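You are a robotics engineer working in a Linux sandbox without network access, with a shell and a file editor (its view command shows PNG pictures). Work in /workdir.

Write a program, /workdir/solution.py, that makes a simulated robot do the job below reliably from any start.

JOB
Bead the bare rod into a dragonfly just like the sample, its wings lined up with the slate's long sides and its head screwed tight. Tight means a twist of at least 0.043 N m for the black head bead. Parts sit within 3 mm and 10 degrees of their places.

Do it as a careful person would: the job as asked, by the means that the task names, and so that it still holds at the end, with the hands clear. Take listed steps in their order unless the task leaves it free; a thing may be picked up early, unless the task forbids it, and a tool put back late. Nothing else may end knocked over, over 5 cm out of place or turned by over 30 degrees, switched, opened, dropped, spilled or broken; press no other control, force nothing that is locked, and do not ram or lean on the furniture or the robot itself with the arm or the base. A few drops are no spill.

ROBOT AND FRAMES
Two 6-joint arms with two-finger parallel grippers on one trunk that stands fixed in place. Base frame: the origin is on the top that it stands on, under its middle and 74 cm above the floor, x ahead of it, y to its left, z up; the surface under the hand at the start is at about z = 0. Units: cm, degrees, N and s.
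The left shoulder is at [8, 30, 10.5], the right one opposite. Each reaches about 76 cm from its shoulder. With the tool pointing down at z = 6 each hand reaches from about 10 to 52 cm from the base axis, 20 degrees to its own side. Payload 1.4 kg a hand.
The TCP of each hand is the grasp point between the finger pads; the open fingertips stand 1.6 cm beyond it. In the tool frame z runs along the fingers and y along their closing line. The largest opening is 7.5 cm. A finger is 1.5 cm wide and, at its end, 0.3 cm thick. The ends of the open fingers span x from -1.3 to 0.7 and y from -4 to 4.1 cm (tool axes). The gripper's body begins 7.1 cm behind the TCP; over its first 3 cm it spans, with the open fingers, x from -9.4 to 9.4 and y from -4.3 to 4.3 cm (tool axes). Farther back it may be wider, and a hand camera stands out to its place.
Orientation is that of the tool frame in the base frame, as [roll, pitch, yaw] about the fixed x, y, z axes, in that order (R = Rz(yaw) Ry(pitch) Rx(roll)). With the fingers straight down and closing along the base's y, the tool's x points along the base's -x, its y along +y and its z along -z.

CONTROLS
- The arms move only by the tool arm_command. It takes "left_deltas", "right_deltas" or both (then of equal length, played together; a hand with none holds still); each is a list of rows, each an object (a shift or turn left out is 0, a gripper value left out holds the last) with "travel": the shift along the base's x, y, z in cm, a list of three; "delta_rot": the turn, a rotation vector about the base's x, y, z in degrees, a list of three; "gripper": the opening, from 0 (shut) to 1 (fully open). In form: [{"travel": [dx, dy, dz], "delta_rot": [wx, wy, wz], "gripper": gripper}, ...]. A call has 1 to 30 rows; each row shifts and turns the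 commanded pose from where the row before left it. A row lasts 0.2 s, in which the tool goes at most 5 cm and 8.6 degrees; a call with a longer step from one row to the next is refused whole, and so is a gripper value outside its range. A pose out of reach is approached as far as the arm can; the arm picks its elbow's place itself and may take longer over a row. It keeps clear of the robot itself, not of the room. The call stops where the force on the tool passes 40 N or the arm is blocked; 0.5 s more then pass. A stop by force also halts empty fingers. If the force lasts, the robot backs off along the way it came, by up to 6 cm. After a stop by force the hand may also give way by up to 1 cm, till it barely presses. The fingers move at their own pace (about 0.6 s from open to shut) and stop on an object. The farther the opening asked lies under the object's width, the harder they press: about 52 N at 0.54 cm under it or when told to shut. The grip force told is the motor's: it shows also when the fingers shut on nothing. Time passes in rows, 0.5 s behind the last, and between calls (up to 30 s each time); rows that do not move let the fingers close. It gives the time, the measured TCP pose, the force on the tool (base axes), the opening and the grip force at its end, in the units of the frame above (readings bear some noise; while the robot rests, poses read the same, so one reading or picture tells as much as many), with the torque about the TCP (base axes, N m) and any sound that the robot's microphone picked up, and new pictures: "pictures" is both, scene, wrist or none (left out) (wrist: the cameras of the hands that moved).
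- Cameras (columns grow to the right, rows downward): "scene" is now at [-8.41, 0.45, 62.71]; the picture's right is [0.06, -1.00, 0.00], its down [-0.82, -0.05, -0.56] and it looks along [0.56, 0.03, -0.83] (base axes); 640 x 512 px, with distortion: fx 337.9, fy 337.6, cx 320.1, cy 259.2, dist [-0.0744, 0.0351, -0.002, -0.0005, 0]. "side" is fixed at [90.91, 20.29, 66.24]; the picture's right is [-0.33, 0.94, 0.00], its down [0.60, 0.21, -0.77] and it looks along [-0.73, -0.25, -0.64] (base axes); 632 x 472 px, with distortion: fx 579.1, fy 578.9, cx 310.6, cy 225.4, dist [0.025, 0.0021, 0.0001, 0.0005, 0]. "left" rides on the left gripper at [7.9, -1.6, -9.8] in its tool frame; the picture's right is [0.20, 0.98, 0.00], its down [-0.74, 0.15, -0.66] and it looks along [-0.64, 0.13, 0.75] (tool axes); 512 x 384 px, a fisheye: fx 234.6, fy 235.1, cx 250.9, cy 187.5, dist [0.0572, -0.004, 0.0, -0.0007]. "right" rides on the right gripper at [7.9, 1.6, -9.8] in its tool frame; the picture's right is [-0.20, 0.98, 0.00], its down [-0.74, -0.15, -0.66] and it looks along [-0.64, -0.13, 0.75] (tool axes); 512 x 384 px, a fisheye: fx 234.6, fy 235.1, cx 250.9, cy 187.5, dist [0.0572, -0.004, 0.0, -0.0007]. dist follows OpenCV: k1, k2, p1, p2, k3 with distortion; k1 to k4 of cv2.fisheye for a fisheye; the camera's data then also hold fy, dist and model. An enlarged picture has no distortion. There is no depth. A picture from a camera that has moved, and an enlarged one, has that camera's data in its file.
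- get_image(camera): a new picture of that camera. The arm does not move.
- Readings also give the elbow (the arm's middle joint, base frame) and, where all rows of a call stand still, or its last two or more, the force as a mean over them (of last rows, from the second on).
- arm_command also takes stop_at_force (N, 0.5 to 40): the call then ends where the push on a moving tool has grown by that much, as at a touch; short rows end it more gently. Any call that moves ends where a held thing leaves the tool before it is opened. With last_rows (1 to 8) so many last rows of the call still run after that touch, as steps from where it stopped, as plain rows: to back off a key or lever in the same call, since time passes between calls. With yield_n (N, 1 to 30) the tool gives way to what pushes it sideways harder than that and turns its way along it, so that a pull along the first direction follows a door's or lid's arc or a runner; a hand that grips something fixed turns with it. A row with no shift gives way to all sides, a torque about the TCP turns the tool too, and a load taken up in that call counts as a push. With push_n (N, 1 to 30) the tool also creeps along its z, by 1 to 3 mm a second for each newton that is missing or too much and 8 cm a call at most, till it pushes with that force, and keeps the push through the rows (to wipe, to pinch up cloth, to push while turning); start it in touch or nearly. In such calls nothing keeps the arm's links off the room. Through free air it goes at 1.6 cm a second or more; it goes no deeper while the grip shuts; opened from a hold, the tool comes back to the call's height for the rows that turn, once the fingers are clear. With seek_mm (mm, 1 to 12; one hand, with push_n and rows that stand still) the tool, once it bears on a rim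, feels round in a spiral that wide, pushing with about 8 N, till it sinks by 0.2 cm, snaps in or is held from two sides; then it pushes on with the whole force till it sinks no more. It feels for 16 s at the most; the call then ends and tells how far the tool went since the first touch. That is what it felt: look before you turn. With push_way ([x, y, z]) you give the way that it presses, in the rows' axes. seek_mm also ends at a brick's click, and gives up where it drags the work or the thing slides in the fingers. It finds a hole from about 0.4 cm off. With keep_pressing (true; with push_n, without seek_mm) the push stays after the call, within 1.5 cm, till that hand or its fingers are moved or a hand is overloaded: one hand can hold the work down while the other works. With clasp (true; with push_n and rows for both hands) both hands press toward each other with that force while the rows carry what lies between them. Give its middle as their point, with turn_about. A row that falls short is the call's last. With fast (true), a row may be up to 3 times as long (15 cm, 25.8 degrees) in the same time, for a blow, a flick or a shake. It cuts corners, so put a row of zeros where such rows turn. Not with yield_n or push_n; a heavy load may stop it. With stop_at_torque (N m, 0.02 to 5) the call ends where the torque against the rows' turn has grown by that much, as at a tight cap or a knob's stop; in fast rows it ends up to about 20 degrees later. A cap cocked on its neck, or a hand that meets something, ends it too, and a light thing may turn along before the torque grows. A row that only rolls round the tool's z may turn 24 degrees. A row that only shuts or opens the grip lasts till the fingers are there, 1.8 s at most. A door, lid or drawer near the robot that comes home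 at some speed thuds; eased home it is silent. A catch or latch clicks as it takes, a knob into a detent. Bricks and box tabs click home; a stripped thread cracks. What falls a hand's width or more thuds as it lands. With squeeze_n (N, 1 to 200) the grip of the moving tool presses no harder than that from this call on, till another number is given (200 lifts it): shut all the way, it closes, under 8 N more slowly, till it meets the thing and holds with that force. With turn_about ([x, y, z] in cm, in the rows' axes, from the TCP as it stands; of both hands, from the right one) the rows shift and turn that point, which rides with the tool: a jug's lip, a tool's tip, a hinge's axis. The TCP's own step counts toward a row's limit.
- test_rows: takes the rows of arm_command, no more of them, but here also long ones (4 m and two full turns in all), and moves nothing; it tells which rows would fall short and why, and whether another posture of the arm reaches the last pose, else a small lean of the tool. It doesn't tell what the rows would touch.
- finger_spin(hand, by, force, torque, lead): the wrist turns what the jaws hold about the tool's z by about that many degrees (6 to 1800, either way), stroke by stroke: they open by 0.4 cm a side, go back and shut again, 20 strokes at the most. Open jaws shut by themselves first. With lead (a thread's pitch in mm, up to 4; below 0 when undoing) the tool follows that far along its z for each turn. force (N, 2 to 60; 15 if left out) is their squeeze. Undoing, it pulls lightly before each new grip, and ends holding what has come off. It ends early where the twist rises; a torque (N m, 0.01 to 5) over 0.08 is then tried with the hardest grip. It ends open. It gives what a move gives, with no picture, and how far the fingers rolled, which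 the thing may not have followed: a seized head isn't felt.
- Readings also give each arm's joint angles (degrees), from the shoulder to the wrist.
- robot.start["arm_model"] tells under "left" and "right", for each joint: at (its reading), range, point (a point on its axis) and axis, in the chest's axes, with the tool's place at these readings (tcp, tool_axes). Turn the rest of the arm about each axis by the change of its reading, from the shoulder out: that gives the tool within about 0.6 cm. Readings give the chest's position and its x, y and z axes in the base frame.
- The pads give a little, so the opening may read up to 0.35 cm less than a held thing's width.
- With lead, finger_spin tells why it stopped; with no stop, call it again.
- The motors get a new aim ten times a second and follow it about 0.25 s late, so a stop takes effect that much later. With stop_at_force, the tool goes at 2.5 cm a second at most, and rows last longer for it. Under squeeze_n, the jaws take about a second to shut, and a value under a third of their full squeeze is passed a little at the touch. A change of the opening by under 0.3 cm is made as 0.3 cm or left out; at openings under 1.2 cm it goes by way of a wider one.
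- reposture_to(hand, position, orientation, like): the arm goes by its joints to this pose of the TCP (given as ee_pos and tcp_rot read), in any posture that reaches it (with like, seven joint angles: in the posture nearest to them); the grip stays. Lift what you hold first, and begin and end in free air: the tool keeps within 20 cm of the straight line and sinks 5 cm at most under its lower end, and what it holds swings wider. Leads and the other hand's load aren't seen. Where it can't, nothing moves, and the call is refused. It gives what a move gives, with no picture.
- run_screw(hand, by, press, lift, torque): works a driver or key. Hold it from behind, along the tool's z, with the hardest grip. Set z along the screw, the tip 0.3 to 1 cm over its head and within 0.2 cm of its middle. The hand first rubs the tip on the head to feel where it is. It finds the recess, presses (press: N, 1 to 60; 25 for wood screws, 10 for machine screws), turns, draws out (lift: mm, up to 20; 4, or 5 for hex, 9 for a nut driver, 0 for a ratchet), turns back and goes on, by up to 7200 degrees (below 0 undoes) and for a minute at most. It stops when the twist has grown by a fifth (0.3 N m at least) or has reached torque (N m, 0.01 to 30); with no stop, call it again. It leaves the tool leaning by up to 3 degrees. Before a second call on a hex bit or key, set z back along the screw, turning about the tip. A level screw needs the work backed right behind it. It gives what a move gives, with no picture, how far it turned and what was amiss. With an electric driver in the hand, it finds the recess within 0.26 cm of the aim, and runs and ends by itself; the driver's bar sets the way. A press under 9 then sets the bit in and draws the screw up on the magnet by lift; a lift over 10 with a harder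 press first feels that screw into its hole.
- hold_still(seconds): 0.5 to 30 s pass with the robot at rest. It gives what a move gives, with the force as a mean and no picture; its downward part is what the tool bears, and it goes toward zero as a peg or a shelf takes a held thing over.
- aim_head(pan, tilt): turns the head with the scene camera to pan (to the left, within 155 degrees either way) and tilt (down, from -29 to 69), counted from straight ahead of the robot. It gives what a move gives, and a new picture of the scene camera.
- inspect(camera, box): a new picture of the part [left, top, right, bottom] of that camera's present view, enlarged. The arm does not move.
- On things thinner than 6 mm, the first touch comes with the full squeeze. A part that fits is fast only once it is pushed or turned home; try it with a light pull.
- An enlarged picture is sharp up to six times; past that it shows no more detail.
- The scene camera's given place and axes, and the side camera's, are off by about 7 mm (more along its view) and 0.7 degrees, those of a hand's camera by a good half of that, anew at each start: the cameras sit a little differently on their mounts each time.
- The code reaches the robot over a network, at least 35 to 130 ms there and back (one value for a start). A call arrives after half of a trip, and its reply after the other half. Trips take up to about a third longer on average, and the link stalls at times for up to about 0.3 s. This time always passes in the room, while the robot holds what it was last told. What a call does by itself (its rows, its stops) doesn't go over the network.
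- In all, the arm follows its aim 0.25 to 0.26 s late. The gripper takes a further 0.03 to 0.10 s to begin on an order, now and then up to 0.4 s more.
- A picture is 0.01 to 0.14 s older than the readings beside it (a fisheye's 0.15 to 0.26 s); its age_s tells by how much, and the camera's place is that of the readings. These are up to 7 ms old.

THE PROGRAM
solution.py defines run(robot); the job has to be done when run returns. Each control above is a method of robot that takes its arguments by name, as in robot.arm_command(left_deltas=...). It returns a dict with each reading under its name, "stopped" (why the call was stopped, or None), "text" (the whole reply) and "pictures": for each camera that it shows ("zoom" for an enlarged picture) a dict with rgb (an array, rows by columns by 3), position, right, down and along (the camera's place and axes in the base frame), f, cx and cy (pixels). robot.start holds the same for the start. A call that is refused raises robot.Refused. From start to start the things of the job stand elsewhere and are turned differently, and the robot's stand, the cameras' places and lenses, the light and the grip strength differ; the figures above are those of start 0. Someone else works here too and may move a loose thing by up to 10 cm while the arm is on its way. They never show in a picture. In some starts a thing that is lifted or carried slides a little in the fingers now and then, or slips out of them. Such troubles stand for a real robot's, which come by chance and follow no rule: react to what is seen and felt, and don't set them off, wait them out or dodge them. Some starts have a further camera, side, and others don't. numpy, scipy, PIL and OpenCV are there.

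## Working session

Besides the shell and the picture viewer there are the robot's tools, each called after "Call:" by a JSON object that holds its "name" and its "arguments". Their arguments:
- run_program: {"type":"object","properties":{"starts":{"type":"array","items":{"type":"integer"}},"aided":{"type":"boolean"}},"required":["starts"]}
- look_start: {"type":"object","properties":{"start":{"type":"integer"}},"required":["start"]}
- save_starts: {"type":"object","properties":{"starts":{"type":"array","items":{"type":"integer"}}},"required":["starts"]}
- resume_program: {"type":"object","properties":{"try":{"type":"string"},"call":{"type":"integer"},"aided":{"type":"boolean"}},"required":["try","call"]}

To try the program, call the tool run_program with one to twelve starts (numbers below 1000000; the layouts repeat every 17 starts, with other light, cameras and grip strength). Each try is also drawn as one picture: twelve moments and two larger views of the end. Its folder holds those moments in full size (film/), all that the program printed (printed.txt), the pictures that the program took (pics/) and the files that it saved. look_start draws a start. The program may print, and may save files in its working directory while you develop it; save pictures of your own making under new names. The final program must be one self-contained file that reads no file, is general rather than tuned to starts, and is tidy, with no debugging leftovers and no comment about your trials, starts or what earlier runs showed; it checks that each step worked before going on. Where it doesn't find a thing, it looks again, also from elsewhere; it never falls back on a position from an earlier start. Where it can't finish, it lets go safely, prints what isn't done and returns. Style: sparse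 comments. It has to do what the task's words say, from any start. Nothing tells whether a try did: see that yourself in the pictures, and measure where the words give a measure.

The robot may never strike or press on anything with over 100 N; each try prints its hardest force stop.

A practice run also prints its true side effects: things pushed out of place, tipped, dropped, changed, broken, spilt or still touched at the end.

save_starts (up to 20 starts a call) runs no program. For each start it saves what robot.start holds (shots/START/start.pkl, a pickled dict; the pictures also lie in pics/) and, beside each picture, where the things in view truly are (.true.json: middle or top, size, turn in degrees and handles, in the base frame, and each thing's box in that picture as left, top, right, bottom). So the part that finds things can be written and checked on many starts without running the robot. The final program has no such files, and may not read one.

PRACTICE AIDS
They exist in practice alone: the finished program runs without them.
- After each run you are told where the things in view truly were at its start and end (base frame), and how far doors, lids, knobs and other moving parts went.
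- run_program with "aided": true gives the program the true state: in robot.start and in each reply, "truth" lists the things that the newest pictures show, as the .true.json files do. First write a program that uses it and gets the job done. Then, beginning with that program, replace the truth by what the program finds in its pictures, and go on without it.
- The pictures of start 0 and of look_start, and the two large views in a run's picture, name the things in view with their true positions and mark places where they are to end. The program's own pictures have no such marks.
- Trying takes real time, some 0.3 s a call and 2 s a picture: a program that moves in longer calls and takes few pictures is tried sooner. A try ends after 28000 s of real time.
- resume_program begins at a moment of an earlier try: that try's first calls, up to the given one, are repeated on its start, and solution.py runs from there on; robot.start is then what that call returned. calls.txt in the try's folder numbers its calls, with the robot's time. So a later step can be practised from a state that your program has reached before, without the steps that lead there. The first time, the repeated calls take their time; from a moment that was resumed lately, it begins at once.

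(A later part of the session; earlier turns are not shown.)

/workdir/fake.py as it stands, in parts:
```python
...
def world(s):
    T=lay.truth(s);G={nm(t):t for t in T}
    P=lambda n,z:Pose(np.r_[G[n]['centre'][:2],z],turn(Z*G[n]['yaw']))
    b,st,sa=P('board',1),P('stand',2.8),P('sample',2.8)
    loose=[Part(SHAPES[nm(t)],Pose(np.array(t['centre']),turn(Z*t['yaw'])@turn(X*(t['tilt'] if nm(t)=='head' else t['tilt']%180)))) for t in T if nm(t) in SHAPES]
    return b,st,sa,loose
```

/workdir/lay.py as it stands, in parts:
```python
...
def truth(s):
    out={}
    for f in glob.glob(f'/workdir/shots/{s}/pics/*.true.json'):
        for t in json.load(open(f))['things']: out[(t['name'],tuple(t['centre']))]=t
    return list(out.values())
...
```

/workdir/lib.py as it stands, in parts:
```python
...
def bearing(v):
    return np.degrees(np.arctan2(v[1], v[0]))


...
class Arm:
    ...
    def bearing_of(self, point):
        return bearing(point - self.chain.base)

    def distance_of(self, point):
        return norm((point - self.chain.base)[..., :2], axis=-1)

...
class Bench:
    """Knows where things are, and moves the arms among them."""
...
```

```bash
cd /workdir; cat exp/trace.py exp/nohead.py exp/e5.py build.py ed.py fake.py show.py fits.py; ls runs
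```

```text
import sys,os,pickle,time,functools
sys.path.insert(0,'/workdir')
import dbg
from PIL import Image
os.makedirs('dbg',exist_ok=True)
_n=[0];_T=[0,0];_log=open('log.txt','w',buffering=1);_truth={};_B=[None]
def log(*a): print(f'{_T[0]:.0f}#{_T[1]}',*a,file=_log)
def _fmt(x):
    if isinstance(x,Arm):return x.name[0].upper()
    if isinstance(x,Shape):return x.name
    if isinstance(x,Pose):return f'{x.p}z{x.R[:,2]}x{bearing(x.R[:,0]):.0f}'
    if isinstance(x,Part):return f'{x.shape.name}{_fmt(x.pose)}s{x.score:.2f}'
    if isinstance(x,Grasp):return f'G({x.cost:.1f} {x.arm.name[0]} {x.part.shape.name} az{bearing(x.pose.R[:,1])-90:.0f} t{np.degrees(np.arctan2(-x.pose.R[2,0],-x.pose.R[2,2])):.0f} sl{90-angle(x.pose.R[:,1],Z):.0f} w{x.opening:.1f})'
    if isinstance(x,(Bench,View)):return ''
    if isinstance(x,float):return f'{x:.2f}'
    if isinstance(x,(tuple,list)):return ' '.join(map(_fmt,x))
    return str(x)
def _trace(name,after=None):
    f=globals().get(name)
    if not f:return
    def g(*a,**k):
        try:r=f(*a,**k)
        except Setback as e: log(name,_fmt(a),'!!',e);raise
        log(name,_fmt(a),'->',_fmt(r),after(*a) if after else '');return r
    globals()[name]=g
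def _pic(name):
    f=globals()[name]
    def g(view,shape,guess,*a):
        pose,score=f(view,shape,guess,*a)
        if getattr(view,'call',None):
            _n[0]+=1;hidden=a[3] if len(a)>3 else None;gp=getattr(guess,'p',guess)
            im=dbg.draw(view,[view.pixels(outline(view,shape,pose,hidden)[0]),view.pixels(gp)],f'#{view.call} {sys._getframe(1).f_code.co_name} {shape.name} {score:.2f} d{norm(pose.p-view.pose.p):.1f}\n{pose.p-gp} {pose.R[:,2]}',flip=view.pose.R[2,1]>0,size=400)
            Image.fromarray(im).save(f'dbg/{view.call:04d}_{_n[0]:03d}_{shape.name}.jpg',quality=88)
            pickle.dump((name,view.call,(view.pose.p,view.pose.R),shape.name,shape.height,(gp,getattr(guess,'R',None)),a[:3],getattr(hidden,'args',None),(pose.p,pose.R),score,sys._getframe(1).f_code.co_name),open('fits.pkl','ab'))
        return pose,score
    globals()[name]=g
_pic('locate');_pic('identify')
_enl=enlarge
def enlarge(*a):
    v=_enl(*a);v.call=_T[1]
    if a[1]!='scene':pickle.dump((cv2.imencode('.jpg',(v.rgb[...,::-1]*255+.5).astype(np.uint8),[1,95,cv2.IMWRITE_JPEG_SAMPLING_FACTOR,cv2.IMWRITE_JPEG_SAMPLING_FACTOR_444])[1],v.f,v.centre,v.pose.p,v.pose.R,_truth.get('t')),open(f'dbg/raw{v.call}.pkl','wb'))
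    return v
_cov=Arm.cover
def _cover(self,m,c):
    h=_cov(self,m,c);h.args=(self.tool.p,self.tool.R,self.width,m,c);return h
Arm.cover=_cover
def _true(*names): return 'TRUE '+' | '.join(f"{t['name'].split()[0]} {t['centre']} y{t['yaw']} t{t['tilt']}" for t in _truth.get('t',[]) if any(n in t['name'] for n in names)) if _truth else ''
for _f in 'choose_grasp set_down touch_down slide_on'.split():_trace(_f)
_trace('examine',lambda a,p:_true(p.shape.name))
_trace('close_in',lambda a,s,t,w:f'corner {a.tool.out(CORNER)} lean {turn_of(a.lean)}')
_trace('look_at_load',lambda a:f'{_fmt(a.load)} w{a.width}')
_trace('find_tip',lambda b,a:a.rod_offset)
_trace('measure_gap',lambda b,a:f'ax{(a.tool@a.load.pose).R[:2,2]} '+_true(a.load.shape.name,'stand'))
_trace('is_threaded',lambda b,a:_true(b.order[b.done].name,'stand'))
_pl=Arm.play;_P=[0]
def _play(self,P,*a,**k):
    _P[0]=np.array(P);return _pl(self,P,*a,**k)
Arm.play=_play
_sv=Bench.survey
def _survey(self):
    _B[0]=self;_sv(self);log('survey',_fmt(self.stand),[s.name[:2] for s in self.order],' '.join(f'{p.shape.name}{p.pose.p.round(1)}t{angle(p.pose.R[:,2],Z):.0f}s{p.score:.1f}' for p in self.parts))
Bench.survey=_survey
class _Robot:
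    def __init__(s,r):s.r=r;s.start=r.start;s.Refused=r.Refused
    def __getattr__(s,n):
        def f(**k):
            r=getattr(s.r,n)(**k);_T[1]+=1;_T[0]=r.get('time_s',_T[0])
            if r.get('truth') and r.get('pictures'):_truth['t']=r['truth']
            if 'heard:' in r['text']:log('HEARD',r['text'].partition('heard:')[2].partition('\n')[0][:80])
            if 'out of reach' in r['text']:log('REACH',[l for l in r['text'].split('\n') if 'reach' in l],[r.get(h+'_joint angles') for h in('left','right')],_P[0].round().tolist())
            if r.get('stopped'):log('STOP',r['stopped'][:120])
            return r
        return f
_run=run
def run(robot):
    _run(_Robot(robot));log('end');print('time',_T,'done',_B[0].done)
def screw_on(bench,arm):
    for a in bench.arms:a.robot=None
    r,bench.robot=bench.robot,None
    class P(pickle.Pickler):
        def persistent_id(s,o):
            if isinstance(o,type) and globals().get(o.__name__) is o and o.__name__ in('Bench','Arm','Pose','Part','Chain','View','Shape'):return o.__name__
            if isinstance(o,Shape) and SHAPES.get(o.name) is o:return 'SHAPES["%s"]'%o.name
    P(open('bench.pkl','wb')).dump((bench,arm));log('SAVED');bench.robot=r
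    for a in bench.arms:a.robot=r
    let_go(arm)
def run(robot):
    L,R=Arm(robot,'left'),Arm(robot,'right')
    for a in(L,R): a.calibrate()
    tip=np.array([37.5,5.5,18])
    L.glide(L.tool.shifted([-12,0,8]))
    go(L,at(tip-12*heading(-50)+Z*3,attitude(-50,70)),opening=7.5)
    sh=SHAPES['head'];held=pick(R,sh,[49.8,-7.9,2],27,35,8,.4);tr(robot,'black','right')
    A=attitude(75,35);mouth=held.out([0,0,-sh.height/2])
    R.glide(R.tool.shifted(Z*16),3);go(R,at(tip+Z*2,A,mouth))
    tips={'left':tip.copy(),'right':tip.copy()}
    measure(R,L,sh,held,tips,3);tr(robot,'black,stand','left')
    for k in range(3):
        g=at(tips['right']+Z*.35,A,mouth);print('settle',R.settle(g,.06,.15,point=mouth),R.tool.out(mouth)-g.out(mouth))
        off=measure(R,L,sh,held,tips,1);tr(robot,'black,stand','left')
        if norm(off[:2])<.1:break
    def show(tag):
        print(tag,R.tool.out(mouth)-tips['right'],f'az {bearing(R.tool.R[:,2]):.1f}',R.torque[2],R.width,str(R.stopped or '')[:100],end='');tr(robot,'black,stand','left')
    J=R.jacobian(R.tool.out(mouth))
    d=np.zeros(6);d[1]=-(off[2]+.3)/J[2,1];R.nudge(d);show('down');L.look(tips['left'])
    R.nudge(np.eye(6)[1]*.3);show('down');L.look(tips['left'])
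    def arc(a0,a1,c,dz=0,**kw):
        n=int(abs(a1-a0)/5)+1
        q,ok=R.solve([at(c+Z*dz*s,attitude(a0+(a1-a0)*s,35),mouth) for s in np.linspace(0,1,n+1)[1:]],R.q);R.follow(q,**kw)
    arc(75,40,R.tool.out(mouth),-.05);show('first');c=R.tool.out(held.p);R.grip(4,8)
    GP=CORNER+(Z*.55+X*.2)@attitude(0,35)
    def see(c):
        v=R.look(c);return locate(v,sh,Pose(c,np.eye(3)),1,.6,3)[0]
    azs=np.array([5,30,55,82.]);cs=[]
    for a in azs:
        R.glide(at(c,attitude(a,35),GP));p=see(c);c=p.p;cs.append(c);print('centre',a,c,p.R[:,2])
    cs=np.array(cs)
    def sweep(a0,a1,point,**kw):
        A=np.linspace(a0,a1,16)[1:]
        q,ok=R.solve([at([np.interp(a,azs,cs[:,i]) for i in range(3)],attitude(a,35),point) for a in A],R.q);R.follow(q,**kw)
    lim=[.04,.04,.04,.07,.07,.1,.1,.2,1,1,1,1];sq=4
    for k in range(50):
        p=see(cs[-1]);cs+=p.p-cs[-1];R.settle(at(p.p,attitude(82,35),GP),.1,.2,point=GP);pt=R.tool.into(p.p);pt[1]=0
        R.grip(0,sq)
        if R.width<1:break
        sweep(82,5,pt,stop_at_torque=lim[0]);st=R.stopped
        T={x['name'][:5]:x for x in truth(robot,'black,stand',('left',))};y=T['black']['yaw']-T['slate']['yaw']
        print(k,lim[0],sq,R.heard,p.p,f"ph {bearing(p.R[:,0])%(360/22):.1f} az {bearing(R.tool.R[:,2]):.0f}",R.torque[2],R.width,T['black']['centre'],y,T['slate']['yaw'],str(st or '')[:90])
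        if st or len(lim)<12 or k>36 or (k and abs(wrap(y-y0))<50):lim.pop(0)
        y0=y
        if len(lim)<4:sq*=2
        R.grip(3.6,8)
        if not lim:break
        sweep(bearing(R.tool.R[:,2]),82,GP)
    R.grip(4)
    R.glide(R.tool.shifted(Z*4))
import glob,sys
src='\n'.join(open(f).read().rstrip('\n')+'\n\n' for f in sorted(glob.glob('/workdir/src/*.py'))).rstrip('\n')+'\n'
open('/workdir/lib.py','w').write(src)
extra=''.join('\n\n'+open(f).read() for f in sys.argv[1:])
open('/workdir/solution.py','w').write(src+extra)
compile(src+extra,'solution.py','exec')
def sub(f,*pairs):
    f='/workdir/'+f;s=open(f).read()
    for a,b in zip(pairs[::2],pairs[1::2]):
        assert s.count(a)==1,(f,s.count(a),a);s=s.replace(a,b)
    open(f,'w').write(s)
def fn(f,name,new):
    """replace a function or method"""
    import ast
    f='/workdir/'+f;s=open(f).read();L=s.split('\n')
    n=[x for x in ast.walk(ast.parse(s)) if isinstance(x,(ast.FunctionDef,ast.ClassDef)) and x.name==name];assert len(n)==1,name
    L[n[0].lineno-1:n[0].end_lineno]=new.strip('\n').split('\n') if new else []
    import re
    open(f,'w').write(re.sub(r'\n{4,}','\n\n\n','\n'.join(L)))
from lib import *
import dbg,pickle,lay
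ORDER=[SHAPES[n] for n in 'purple blue green blue green orange gold pink teal white gold head'.split()]
def nm(t): return next(n for n in list(SHAPES)+['board','stand','sample'] if n in t['name'])
class Rb: start=pickle.load(open('/workdir/shots/0/start.pkl','rb'))
def world(s):
    T=lay.truth(s);G={nm(t):t for t in T}
    P=lambda n,z:Pose(np.r_[G[n]['centre'][:2],z],turn(Z*G[n]['yaw']))
    b,st,sa=P('board',1),P('stand',2.8),P('sample',2.8)
    loose=[Part(SHAPES[nm(t)],Pose(np.array(t['centre']),turn(Z*t['yaw'])@turn(X*(t['tilt'] if nm(t)=='head' else t['tilt']%180)))) for t in T if nm(t) in SHAPES]
    return b,st,sa,loose
import sys,glob,dbg,numpy as np
from PIL import Image
ims=[]
for arg in sys.argv[1:]:
    run,calls=arg.split(':');n,s=run.split('_');d=f'/workdir/runs/{int(n):03d}_start{s}'
    for c in calls.split(','):
        a,_,b=c.partition('-')
        for k in range(int(a),int(b or a)+1): ims+=[np.array(Image.open(f)) for f in sorted(glob.glob(f'{d}/dbg/{k:04d}_*'))]
ims=ims[:20];dbg.tile(ims,4 if len(ims)<13 else 5,360 if len(ims)<13 else 310)
from lib import *
import dbg,pickle,glob,functools
def rd(run):
    n,s=run.split('_');return f'/workdir/runs/{int(n):03d}_start{s}'
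@functools.cache
def picmap(run):
    m={};k=0
    for l in open(rd(run)+'/calls.txt'):
        w=l.split()
        if w and w[0].isdigit() and w[3] in('inspect','aim_head','get_image'):k+=1;m[int(w[0])]=k
    return m
def view_of(run,call,pose=None):
    j,f,c,p,R,t=pickle.load(open(f'{rd(run)}/dbg/raw{call}.pkl','rb'))
    v=View(dict(rgb=cv2.imdecode(j,1)[...,::-1],f=f[0],fy=f[1],cx=c[0],cy=c[1]),pose or Pose(p,R));v.truth=t;return v
class F: pass
def fits(run):
    f=open(rd(run)+'/fits.pkl','rb')
    while True:
        try:r=pickle.load(f)
        except EOFError:return
        x=F();x.fn,x.call,cam,n,h,g,x.args,x.hid,p,x.score,x.caller=r[:11]
        x.shape=rod_shape(h) if n=='rod' else SHAPES.get(n,SLATE);x.cam,x.guess,x.pose=Pose(*cam),Pose(*g),Pose(*p);x.run=run
        x.view=lambda x=x:view_of(run,x.call,x.cam)
        x.hidden=None
        if x.hid:
            a=F();a.tool=x.tool=Pose(*x.hid[:2]);a.width=x.width=x.hid[2];x.hidden=Arm.cover(a,*x.hid[3:])
        yield x
002_start0
003_start0
004_start0
005_start0
006_start0
007_start0
008_start11
008_start15
008_start7
009_start0
009_start12
010_start0
011_start0
012_start0
013_start0
014_start19
014_start21
014_start22
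014_start23
014_start24
014_start26
014_start27
014_start28
014_start30
014_start31
014_start32
014_start33
015_start0
015_start12
015_start13
016_start0
016_start12
016_start13
017_start0
017_start12
017_start13
017_start5
018_start0
018_start12
```

View /workdir/start0/pics/000_scene.png

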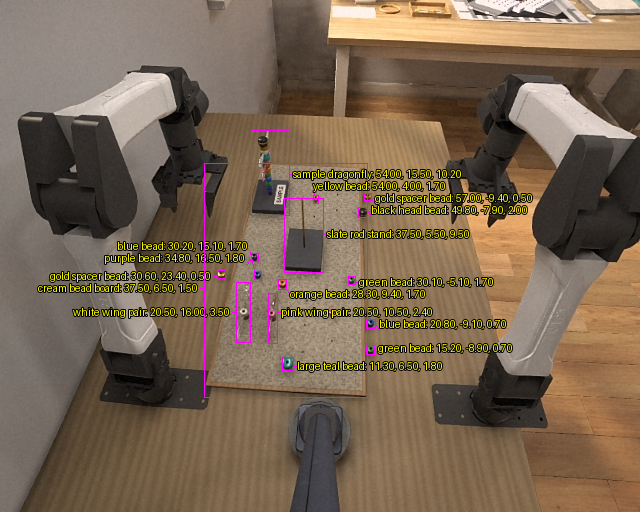

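```bash
cd /workdir; cat lay.py dbg.py t10.py; python - <<'E'
import lay
for t in lay.truth(0): print({k:v for k,v in t.items() if k!='box'})
E
```

```text
import json,glob,numpy as np
def truth(s):
    out={}
    for f in glob.glob(f'/workdir/shots/{s}/pics/*.true.json'):
        for t in json.load(open(f))['things']: out[(t['name'],tuple(t['centre']))]=t
    return list(out.values())
if __name__=='__main__':
  for s in range(17):
    T=truth(s); b=[t for t in T if 'board' in t['name']][0]
    line=f"{s} board{b['centre'][:2]} {b['yaw']} n={len(T)}:"
    for t in T:
        if any(k in t['name'] for k in('board','stand','sample')):continue
        c=t['centre'];rr=np.hypot(c[0]-6,c[1]+30);rl=np.hypot(c[0]-6,c[1]-30)
        if min(rr,rl)>60 or t['tilt'] not in(0,180) or ('head' in t['name'] and t['tilt']) or ('wing' in t['name'] and abs(t['foot_top_z'][0]-1.3)>.05 and 'pink' in t['name']):
            line+=f" | {t['name'].split()[0]} {c} t{t['tilt']} y{t['yaw']:.0f} R{rr:.0f} L{rl:.0f}"
    print(line)
import json,numpy as np,cv2
from PIL import Image
np.set_printoptions(precision=2,suppress=True,linewidth=170)
def load(f):
    d=json.load(open(f.replace('.png','.json')));d=d.get('camera',d) if isinstance(d.get('camera'),dict) else d;d['rgb']=np.array(Image.open(f).convert('RGB'));return d
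def tile(ims,cols=4,size=400,out='/workdir/v/m.png'):
    rows=(len(ims)+cols-1)//cols;W=np.zeros((rows*size,cols*size,3),np.uint8)
    for i,im in enumerate(ims):
        s=size/max(im.shape[:2]);im=cv2.resize(im,(int(im.shape[1]*s),int(im.shape[0]*s)),interpolation=cv2.INTER_AREA if s<1 else cv2.INTER_CUBIC)
        W[i//cols*size:i//cols*size+im.shape[0],i%cols*size:i%cols*size+im.shape[1]]=im
    Image.fromarray(W).save(out)
def draw(view,pts,text='',crop=None,flip=False,size=400):
    im=(view.rgb*255).astype(np.uint8);pts=[np.atleast_2d(p) for p in pts]
    if crop:
        c=np.vstack(pts);m=(c.max(0)+c.min(0))/2;half=max(np.ptp(c,axis=0).max()/2*crop,20)
    else: m=view.size/2;half=view.size.max()/2
    s=size/2/half*(-1 if flip else 1);M=np.float32([[s,0,size/2-s*m[0]],[0,s,size/2-s*m[1]]])
    im=cv2.warpAffine(im,M,(size,size),flags=cv2.INTER_CUBIC)
    for P,col in zip(pts,[(0,255,0),(255,0,0),(0,255,255),(255,0,255),(255,255,0)]*20):
        for p in P: cv2.circle(im,tuple(int(v) for v in np.clip(((p-m)*s+size/2)*16,-1e6,1e6)),16,col,-1,cv2.LINE_AA,4)
    for i,l in enumerate(text.split('\n')):
        cv2.putText(im,l,(2,12+14*i),0,.42,(0,0,0),3);cv2.putText(im,l,(2,12+14*i),0,.42,(255,255,255))
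    return im
from fake import *
import time,sys
B=Bench(Rb)
for s in map(int,sys.argv[1:]):
    B.board,B.stand,B.sample,B.parts=world(s);B.order=ORDER;t0=time.time();line=f'{s}:'
    for p in B.parts:
        if p.shape not in ORDER:continue
        x=choose_grasp(B,p,0,ORDER.index(p.shape))
        line+=f' {p.shape.name[:2]}'+(f'{x.cost:.0f}{x.arm.name[0]}' if x else 'NONE')
        if x and x.cost>5: line+=f'({p.pose.p[:2]} az{bearing(x.pose.R[:,1])-90-x.arm.bearing_of(p.pose.p):.0f} t{np.degrees(np.arctan2(-x.pose.R[2,0],-x.pose.R[2,2])):.0f} sl{90-angle(x.pose.R[:,1],Z):.0f} w{x.opening:.1f})'
    print(line,f'{time.time()-t0:.0f}s')
{'name': 'slate rod stand', 'centre': [37.5, 5.5, 9.5], 'size': [11.0, 8.0, 17.0], 'yaw': 0.0, 'tilt': 0, 'foot_top_z': [1.0, 18.0]}
{'name': 'purple bead', 'centre': [34.8, 16.5, 1.8], 'size': [1.3, 1.3, 1.6], 'yaw': -140.0, 'tilt': 0, 'foot_top_z': [1.0, 2.6]}
{'name': 'blue bead', 'centre': [30.2, 15.1, 1.7], 'size': [1.5, 1.5, 1.4], 'yaw': 86.0, 'tilt': 0, 'foot_top_z': [1.0, 2.4]}
{'name': 'green bead', 'centre': [15.2, -8.9, 0.7], 'size': [1.5, 1.5, 1.4], 'yaw': 28.0, 'tilt': 0, 'foot_top_z': [0.0, 1.4]}
{'name': 'blue bead', 'centre': [20.8, -9.1, 0.7], 'size': [1.5, 1.5, 1.4], 'yaw': -78.0, 'tilt': 0, 'foot_top_z': [0.0, 1.4]}
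{'name': 'green bead', 'centre': [30.1, -5.1, 1.7], 'size': [1.5, 1.5, 1.4], 'yaw': 141.0, 'tilt': 0, 'foot_top_z': [1.0, 2.4]}
{'name': 'orange bead', 'centre': [28.3, 9.4, 1.7], 'size': [1.7, 1.7, 1.4], 'yaw': -74.0, 'tilt': 0, 'foot_top_z': [1.0, 2.4]}
{'name': 'gold spacer bead', 'centre': [30.6, 23.4, 0.5], 'size': [1.8, 1.8, 1.0], 'yaw': 61.0, 'tilt': 180, 'foot_top_z': [0.0, 1.0]}
{'name': 'pink wing pair', 'centre': [20.5, 10.5, 2.4], 'size': [10.8, 1.5, 2.3], 'yaw': 0.0, 'tilt': 0, 'foot_top_z': [1.3, 3.6]}
{'name': 'large teal bead', 'centre': [11.3, 6.5, 1.8], 'size': [2.2, 2.2, 1.6], 'yaw': 95.0, 'tilt': 0, 'foot_top_z': [1.0, 2.6]}
{'name': 'white wing pair', 'centre': [20.5, 16.0, 3.5], 'size': [12.9, 1.5, 2.2], 'yaw': 0.0, 'tilt': 0, 'foot_top_z': [2.4, 4.6]}
{'name': 'gold spacer bead', 'centre': [57.0, -9.4, 0.5], 'size': [1.8, 1.8, 1.0], 'yaw': -136.0, 'tilt': 0, 'foot_top_z': [0.0, 1.0]}
{'name': 'black head bead', 'centre': [49.8, -7.9, 2.0], 'size': [2.2, 2.1, 2.0], 'yaw': 129.0, 'tilt': 0, 'foot_top_z': [1.0, 3.0]}
{'name': 'sample dragonfly', 'centre': [54.0, 15.5, 10.2], 'size': [12.9, 8.0, 18.4], 'yaw': 0.0, 'tilt': 0, 'foot_top_z': [1.0, 19.4]}
{'name': 'cream bead board', 'centre': [37.5, 6.5, 1.5], 'size': [62.0, 29.0, 2.9], 'yaw': 0.0, 'tilt': 0, 'foot_top_z': [0.0, 2.9]}
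{'name': 'yellow bead', 'centre': [54.0, 4.0, 1.7], 'size': [1.5, 1.5, 1.4], 'yaw': 0.0, 'tilt': 0, 'foot_top_z': [1.0, 2.4]}
```

```bash
cd /workdir; for r in 011 012 013; do echo == $r; wc -l runs/${r}_start0/printed.txt; done; tail -22 runs/012_start0/printed.txt | cut -c1-220; echo; tail -16 runs/013_start0/printed.txt | cut -c1-220
```

```text
== 011
48 runs/011_start0/printed.txt
== 012
32 runs/012_start0/printed.txt
== 013
73 runs/013_start0/printed.txt
   TRUE black [49.6, -8.0, 6.8] y130.0 t0
  right rod 0.76 14.78 [-0.01  0.    1.  ] bead 0.36 14.27 [0.06 0.06 1.  ] off [-0.02  0.6   1.18]
  left rod 0.81 26.16 [0.05 0.05 1.  ] bead 0.51 25.49 [0.02 0.06 1.  ] off [0.17 0.25 1.31]
 offset [-0.06  0.49  1.27]
   TRUE slate [37.5, 5.5, 9.5] y0.0 t0 | black [37.3, 6.0, 20.3] y177.0 t1
settle False [ 0.04 -0.12  0.39]
  right rod 0.77 14.88 [-0.01  0.    1.  ] bead 0.36 14.22 [0.01 0.14 0.99] off [0.05 0.28 0.6 ]
  left rod 0.82 26.34 [0.05 0.05 1.  ] bead 0.52 25.95 [0.02 0.07 1.  ] off [-0.08 -0.01  0.87]
 offset [-0.08 -0.04  0.82]
   TRUE slate [37.5, 5.5, 9.5] y0.0 t0 | black [37.4, 5.4, 19.9] y177.0 t2
down [-0.    0.05 -0.05] az 74.8 -0.03 2.09    TRUE slate [37.5, 5.5, 9.5] y0.0 t0 | black [37.5, 5.5, 19.0] y178.0 t2
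down [-0.04  0.01 -0.16] az 75.0 -0.07 2.08    TRUE slate [37.5, 5.5, 9.5] y0.0 t0 | black [37.5, 5.5, 18.9] y179.0 t0
0 cw 0.05 8  [-0.31  0.29 -0.11] az 12.2 0.04 2.07    TRUE slate [37.5, 5.4, 9.5] y0.0 t0 | black [37.5, 5.4, 18.9] y118.0 t0
1 cw 0.05 8  [-0.39  0.33 -0.1 ] az 12.1 0.04 2.11    TRUE slate [37.5, 5.5, 9.5] y0.0 t0 | black [37.5, 5.5, 18.8] y54.0 t0
2 cw 0.05 8  [-0.45  0.3  -0.07] az 12.2 0.02 2.14    TRUE slate [37.5, 5.5, 9.5] y-1.0 t0 | black [37.5, 5.5, 18.8] y-10.0 t0
3 cw 0.05 8  [-0.39  0.41 -0.02] az 12.5 0.05 2.1    TRUE slate [37.7, 5.7, 9.5] y-3.0 t1 | black [37.7, 5.6, 18.8] y-74.0 t1
4 cw 0.05 8  [-0.41  0.47 -0.05] az 12.5 0.03 2.06    TRUE slate [37.8, 5.8, 9.6] y-5.0 t1 | black [37.9, 5.7, 18.8] y-136.0 t1
5 cw 0.05 8  [-0.39  0.48 -0.01] az 13.1 0.08 2.04    TRUE slate [38.1, 5.9, 9.6] y-9.0 t1 | black [38.1, 5.7, 18.9] y160.0 t1
6 cw 0.05 8  [-0.47  0.52 -0.2 ] az 12.8 0.03 2.06    TRUE slate [38.2, 6.1, 9.6] y-11.0 t1 | black [38.2, 5.9, 18.8] y97.0 t1
7 cw 0.05 8  [-0.57 -0.52 -0.68] az 55.3 -0.02 0.0 stopped in row 5 (right hand): the held thing left the tool; the commanded pose is now the measured    TRUE slate [38.3, 6.3, 9.5] y-11.0 t0 | black [38.3, 6.4, 18.8] y9
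8 cw 0.05 8  [-0.6   0.76 -0.27] az 13.6 0.03 1.93    TRUE slate [38.3, 6.2, 9.6] y-11.0 t0 | black [38.3, 6.1, 18.8] y34.0 t0
9 cw 0.05 8  [-0.53  0.74 -0.3 ] az 13.3 0.02 1.8    TRUE slate [38.5, 6.3, 9.6] y-13.0 t1 | black [38.6, 6.2, 18.8] y-38.0 t1

25 0.04 4  [37.65  5.7  18.38] ph 4.1 az 5 0.05 1.98 [37.1, 5.6, 18.5] 79.0 -1.0 
26 0.04 4  [37.66  5.69 18.37] ph 13.3 az 5 0.01 1.99 [37.3, 5.6, 18.5] 6.0 -1.0 
27 0.04 4  [37.66  5.65 18.38] ph 5.9 az 6 -0.01 1.99 [37.3, 5.6, 18.5] -66.0 -1.0 
28 0.04 4  [37.63  5.73 18.35] ph 16.1 az 6 0.09 1.99 [37.3, 5.7, 18.4] -138.0 -1.0 
29 0.04 4  [37.7   5.72 18.33] ph 7.4 az 41 -0.17 2.0 [37.3, 5.7, 18.4] -171.0 -1.0 stopped in row 10 (right hand): the torque grew by the amount asked; the commanded pose is
30 0.04 4  [37.64  5.62 18.31] ph 7.7 az 6 0.08 2.09 [36.6, 5.1, 18.5] 179.0 -18.0 
31 0.04 4  [36.79  4.71 18.3 ] ph 13.5 az 66 -0.12 2.12 [36.5, 4.8, 18.4] 179.0 -18.0 stopped in row 6 (right hand): the torque grew by the amount asked; the commanded pose is 
32 0.07 4  [36.8   4.73 18.28] ph 13.2 az 5 0.05 2.08 [36.0, 4.2, 18.4] 179.0 -29.0 
33 0.07 4  [36.36  4.14 18.29] ph 2.7 az 7 0.01 2.11 [36.0, 4.2, 18.4] 179.0 -32.0 
34 0.1 4  [36.3   4.11 18.28] ph 16.1 az 5 0.03 2.07 [34.7, 3.5, 18.4] 179.0 -53.0 
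35 0.1 4  [35.07  3.41 18.28] ph 12.2 az 6 0.09 2.13 [34.6, 3.4, 18.4] 179.0 -56.0 
36 0.2 4  [34.84  3.33 18.29] ph 8.9 az 5 0.02 2.08 [33.8, 2.9, 18.4] 179.0 -69.0 
37 1 4  [34.16  2.86 18.29] ph 12.3 az 8 0.11 2.14 [33.5, 3.2, 18.4] 179.0 -89.0 
38 1 8  [33.86  3.1  18.31] ph 8.0 az 8 0.05 2.06 [33.5, 3.4, 18.4] 179.0 -136.0 
39 1 16  [33.86  3.39 18.29] ph 10.5 az 6 0.04 2.02 [33.2, 3.3, 18.4] -181.0 154.0 
40 1 32  [33.56  3.27 18.3 ] ph 6.1 az 6 0.09 2.0 [33.1, 3.2, 18.4] -181.0 79.0 
```

```bash
cd /workdir; python build.py; (python t10.py 0 1 2 3 4 5 6 7 8 > /tmp/a.txt &  python t10.py 9 10 11 12 13 14 15 16 > /tmp/b.txt; wait); cat /tmp/a.txt /tmp/b.txt; python - <<'E'
from fake import *
B=Bench(Rb);print(B.arms[0].chain.low,B.arms[0].chain.high,B.arms[0].chain.base)
for s in range(17):
    b,st,sa,l=world(s);print(s,st.p[:2],round(bearing(st.R[:,0])),'sample',sa.p[:2],[ (round(a.distance_of(st.p)),round(a.bearing_of(st.p))) for a in B.arms])
E
```

```text
0: pu0l bl0l gr2l bl1r gr1r or1l go0l pi3l te2r wh3l go1r he0r 7s
1: pu0l bl2r gr2r bl3r gr0r or1l go1l pi3l te0r wh3l go0l he0r 8s
2: pu0l bl1l gr1r bl1r gr0r or0r go1l pi2l te1r wh3l go29l([71.3  4.5] az39 t49 sl-24 w2.8) he0r 9s
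3: pu0l bl0l gr0r bl2r gr0r or1l go0l pi4l te0r wh3l go0l he0r 7s
4: pu0l bl0l gr1r bl3l gr0r or0l go1r pi5l te0r wh2l go0r he0r 8s
5: pu6l([ 35.7 -14.5] az-34 t47 sl0 w3.0) bl0r gr1r bl0l gr0l or0r go0r pi3r te1l wh1r go2l he1l 7s
6: pu0l bl0l gr0r bl1r gr0r or0l go0l pi2l te1r wh2l go0r heNONE 8s
7: pu0l bl0l gr0r bl1r gr0r or0l go1l pi3l te4r wh3l go0r he4l 7s
8: pu0l bl1l gr2r bl1r gr0r or0l go0l pi3l te2l wh3l go0r he0r 7s
9: pu0l bl0l gr0r bl3r gr0r or0l go1l pi1l te8l([30.4 -9.2] az-57 t-0 sl0 w3.0) wh3l go1r he0r 7s
10: pu0l bl1l gr11r([ 18.7 -12.1] az-316 t44 sl0 w3.2) bl2r gr8l([67.6  8. ] az10 t44 sl0 w3.2) or1l go0l pi3l te0r wh3l go1r he20r([ 45.2 -11.1] az1 t47 sl0 w3.9) 7s
11: pu1l bl0l gr2r bl1r gr11r([ 41.8 -13.4] az-294 t44 sl0 w3.2) or0l go0l pi4l te0r wh2l go0r he19r([ 64.2 -10.1] az1 t44 sl0 w3.9) 8s
12: pu1l bl0l gr2l bl1r gr0r or1l go1l pi2l te0r wh3l go0r he0r 8s
13: pu3r bl10l([42.7 23.8] az-50 t44 sl0 w3.2) gr1r bl1r gr0l or1l go0l pi2l te0r wh3l go1r he0r 8s
14: pu0l bl0l gr2l bl2r gr3l or0l go1l pi9l([18.  21.4] az67 t44 sl0 w3.2) te2r wh3l go0l he1r 8s
15: pu0l bl0l gr1r bl1r gr1r or0l go11l([36.6 21.9] az-76 t44 sl0 w3.5) pi28l([18.8 21.3] az25 t22 sl0 w3.2) te2l wh3l go1l he0r 8s
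16: pu1r bl1l gr1r bl2l gr1r or0l go0l pi2l te1r wh4l go14r([69.1 -1.7] az16 t53 sl-8 w2.8) he0r 8s
[-145.  -85.   22.  -85.    5. -115.] [170. 115. 172.  85. 175. 115.] [ 5.99 30.    6.41]
0 [37.5  5.5] 0 sample [54.  15.5] [(40, -38), (47, 48)]
1 [39.1  5. ] 0 sample [55.7 14.9] [(41, -37), (48, 47)]
2 [37.5  5.5] 0 sample [54.  15.5] [(40, -38), (47, 48)]
3 [37.5  5.5] 0 sample [54.  15.5] [(40, -38), (47, 48)]
4 [42.2  4.5] 2 sample [58.3 15.1] [(44, -35), (50, 44)]
5 [42.5 -5.5] -180 sample [ 26.  -15.5] [(51, -44), (44, 34)]
6 [42.5  5.5] 0 sample [59.  15.5] [(44, -34), (51, 44)]
7 [37.6  5.3] -1 sample [54.3 14.9] [(40, -38), (47, 48)]
8 [37.5  5.5] 0 sample [54.  15.5] [(40, -38), (47, 48)]
9 [37.5  5.5] 0 sample [54.  15.5] [(40, -38), (47, 48)]
10 [37.5  5.5] 0 sample [54.  15.5] [(40, -38), (47, 48)]
11 [43.2  4.9] 2 sample [59.4 15.4] [(45, -34), (51, 43)]
12 [39.9  5.3] 0 sample [56.4 15.2] [(42, -36), (49, 46)]
13 [38.6  4.5] 0 sample [55.2 14.3] [(41, -38), (47, 47)]
14 [37.5  5.5] 0 sample [54.  15.5] [(40, -38), (47, 48)]
15 [37.5  5.5] 0 sample [54.  15.5] [(40, -38), (47, 48)]
16 [39.9  6.1] -3 sample [56.9 15.3] [(41, -35), (50, 47)]
```

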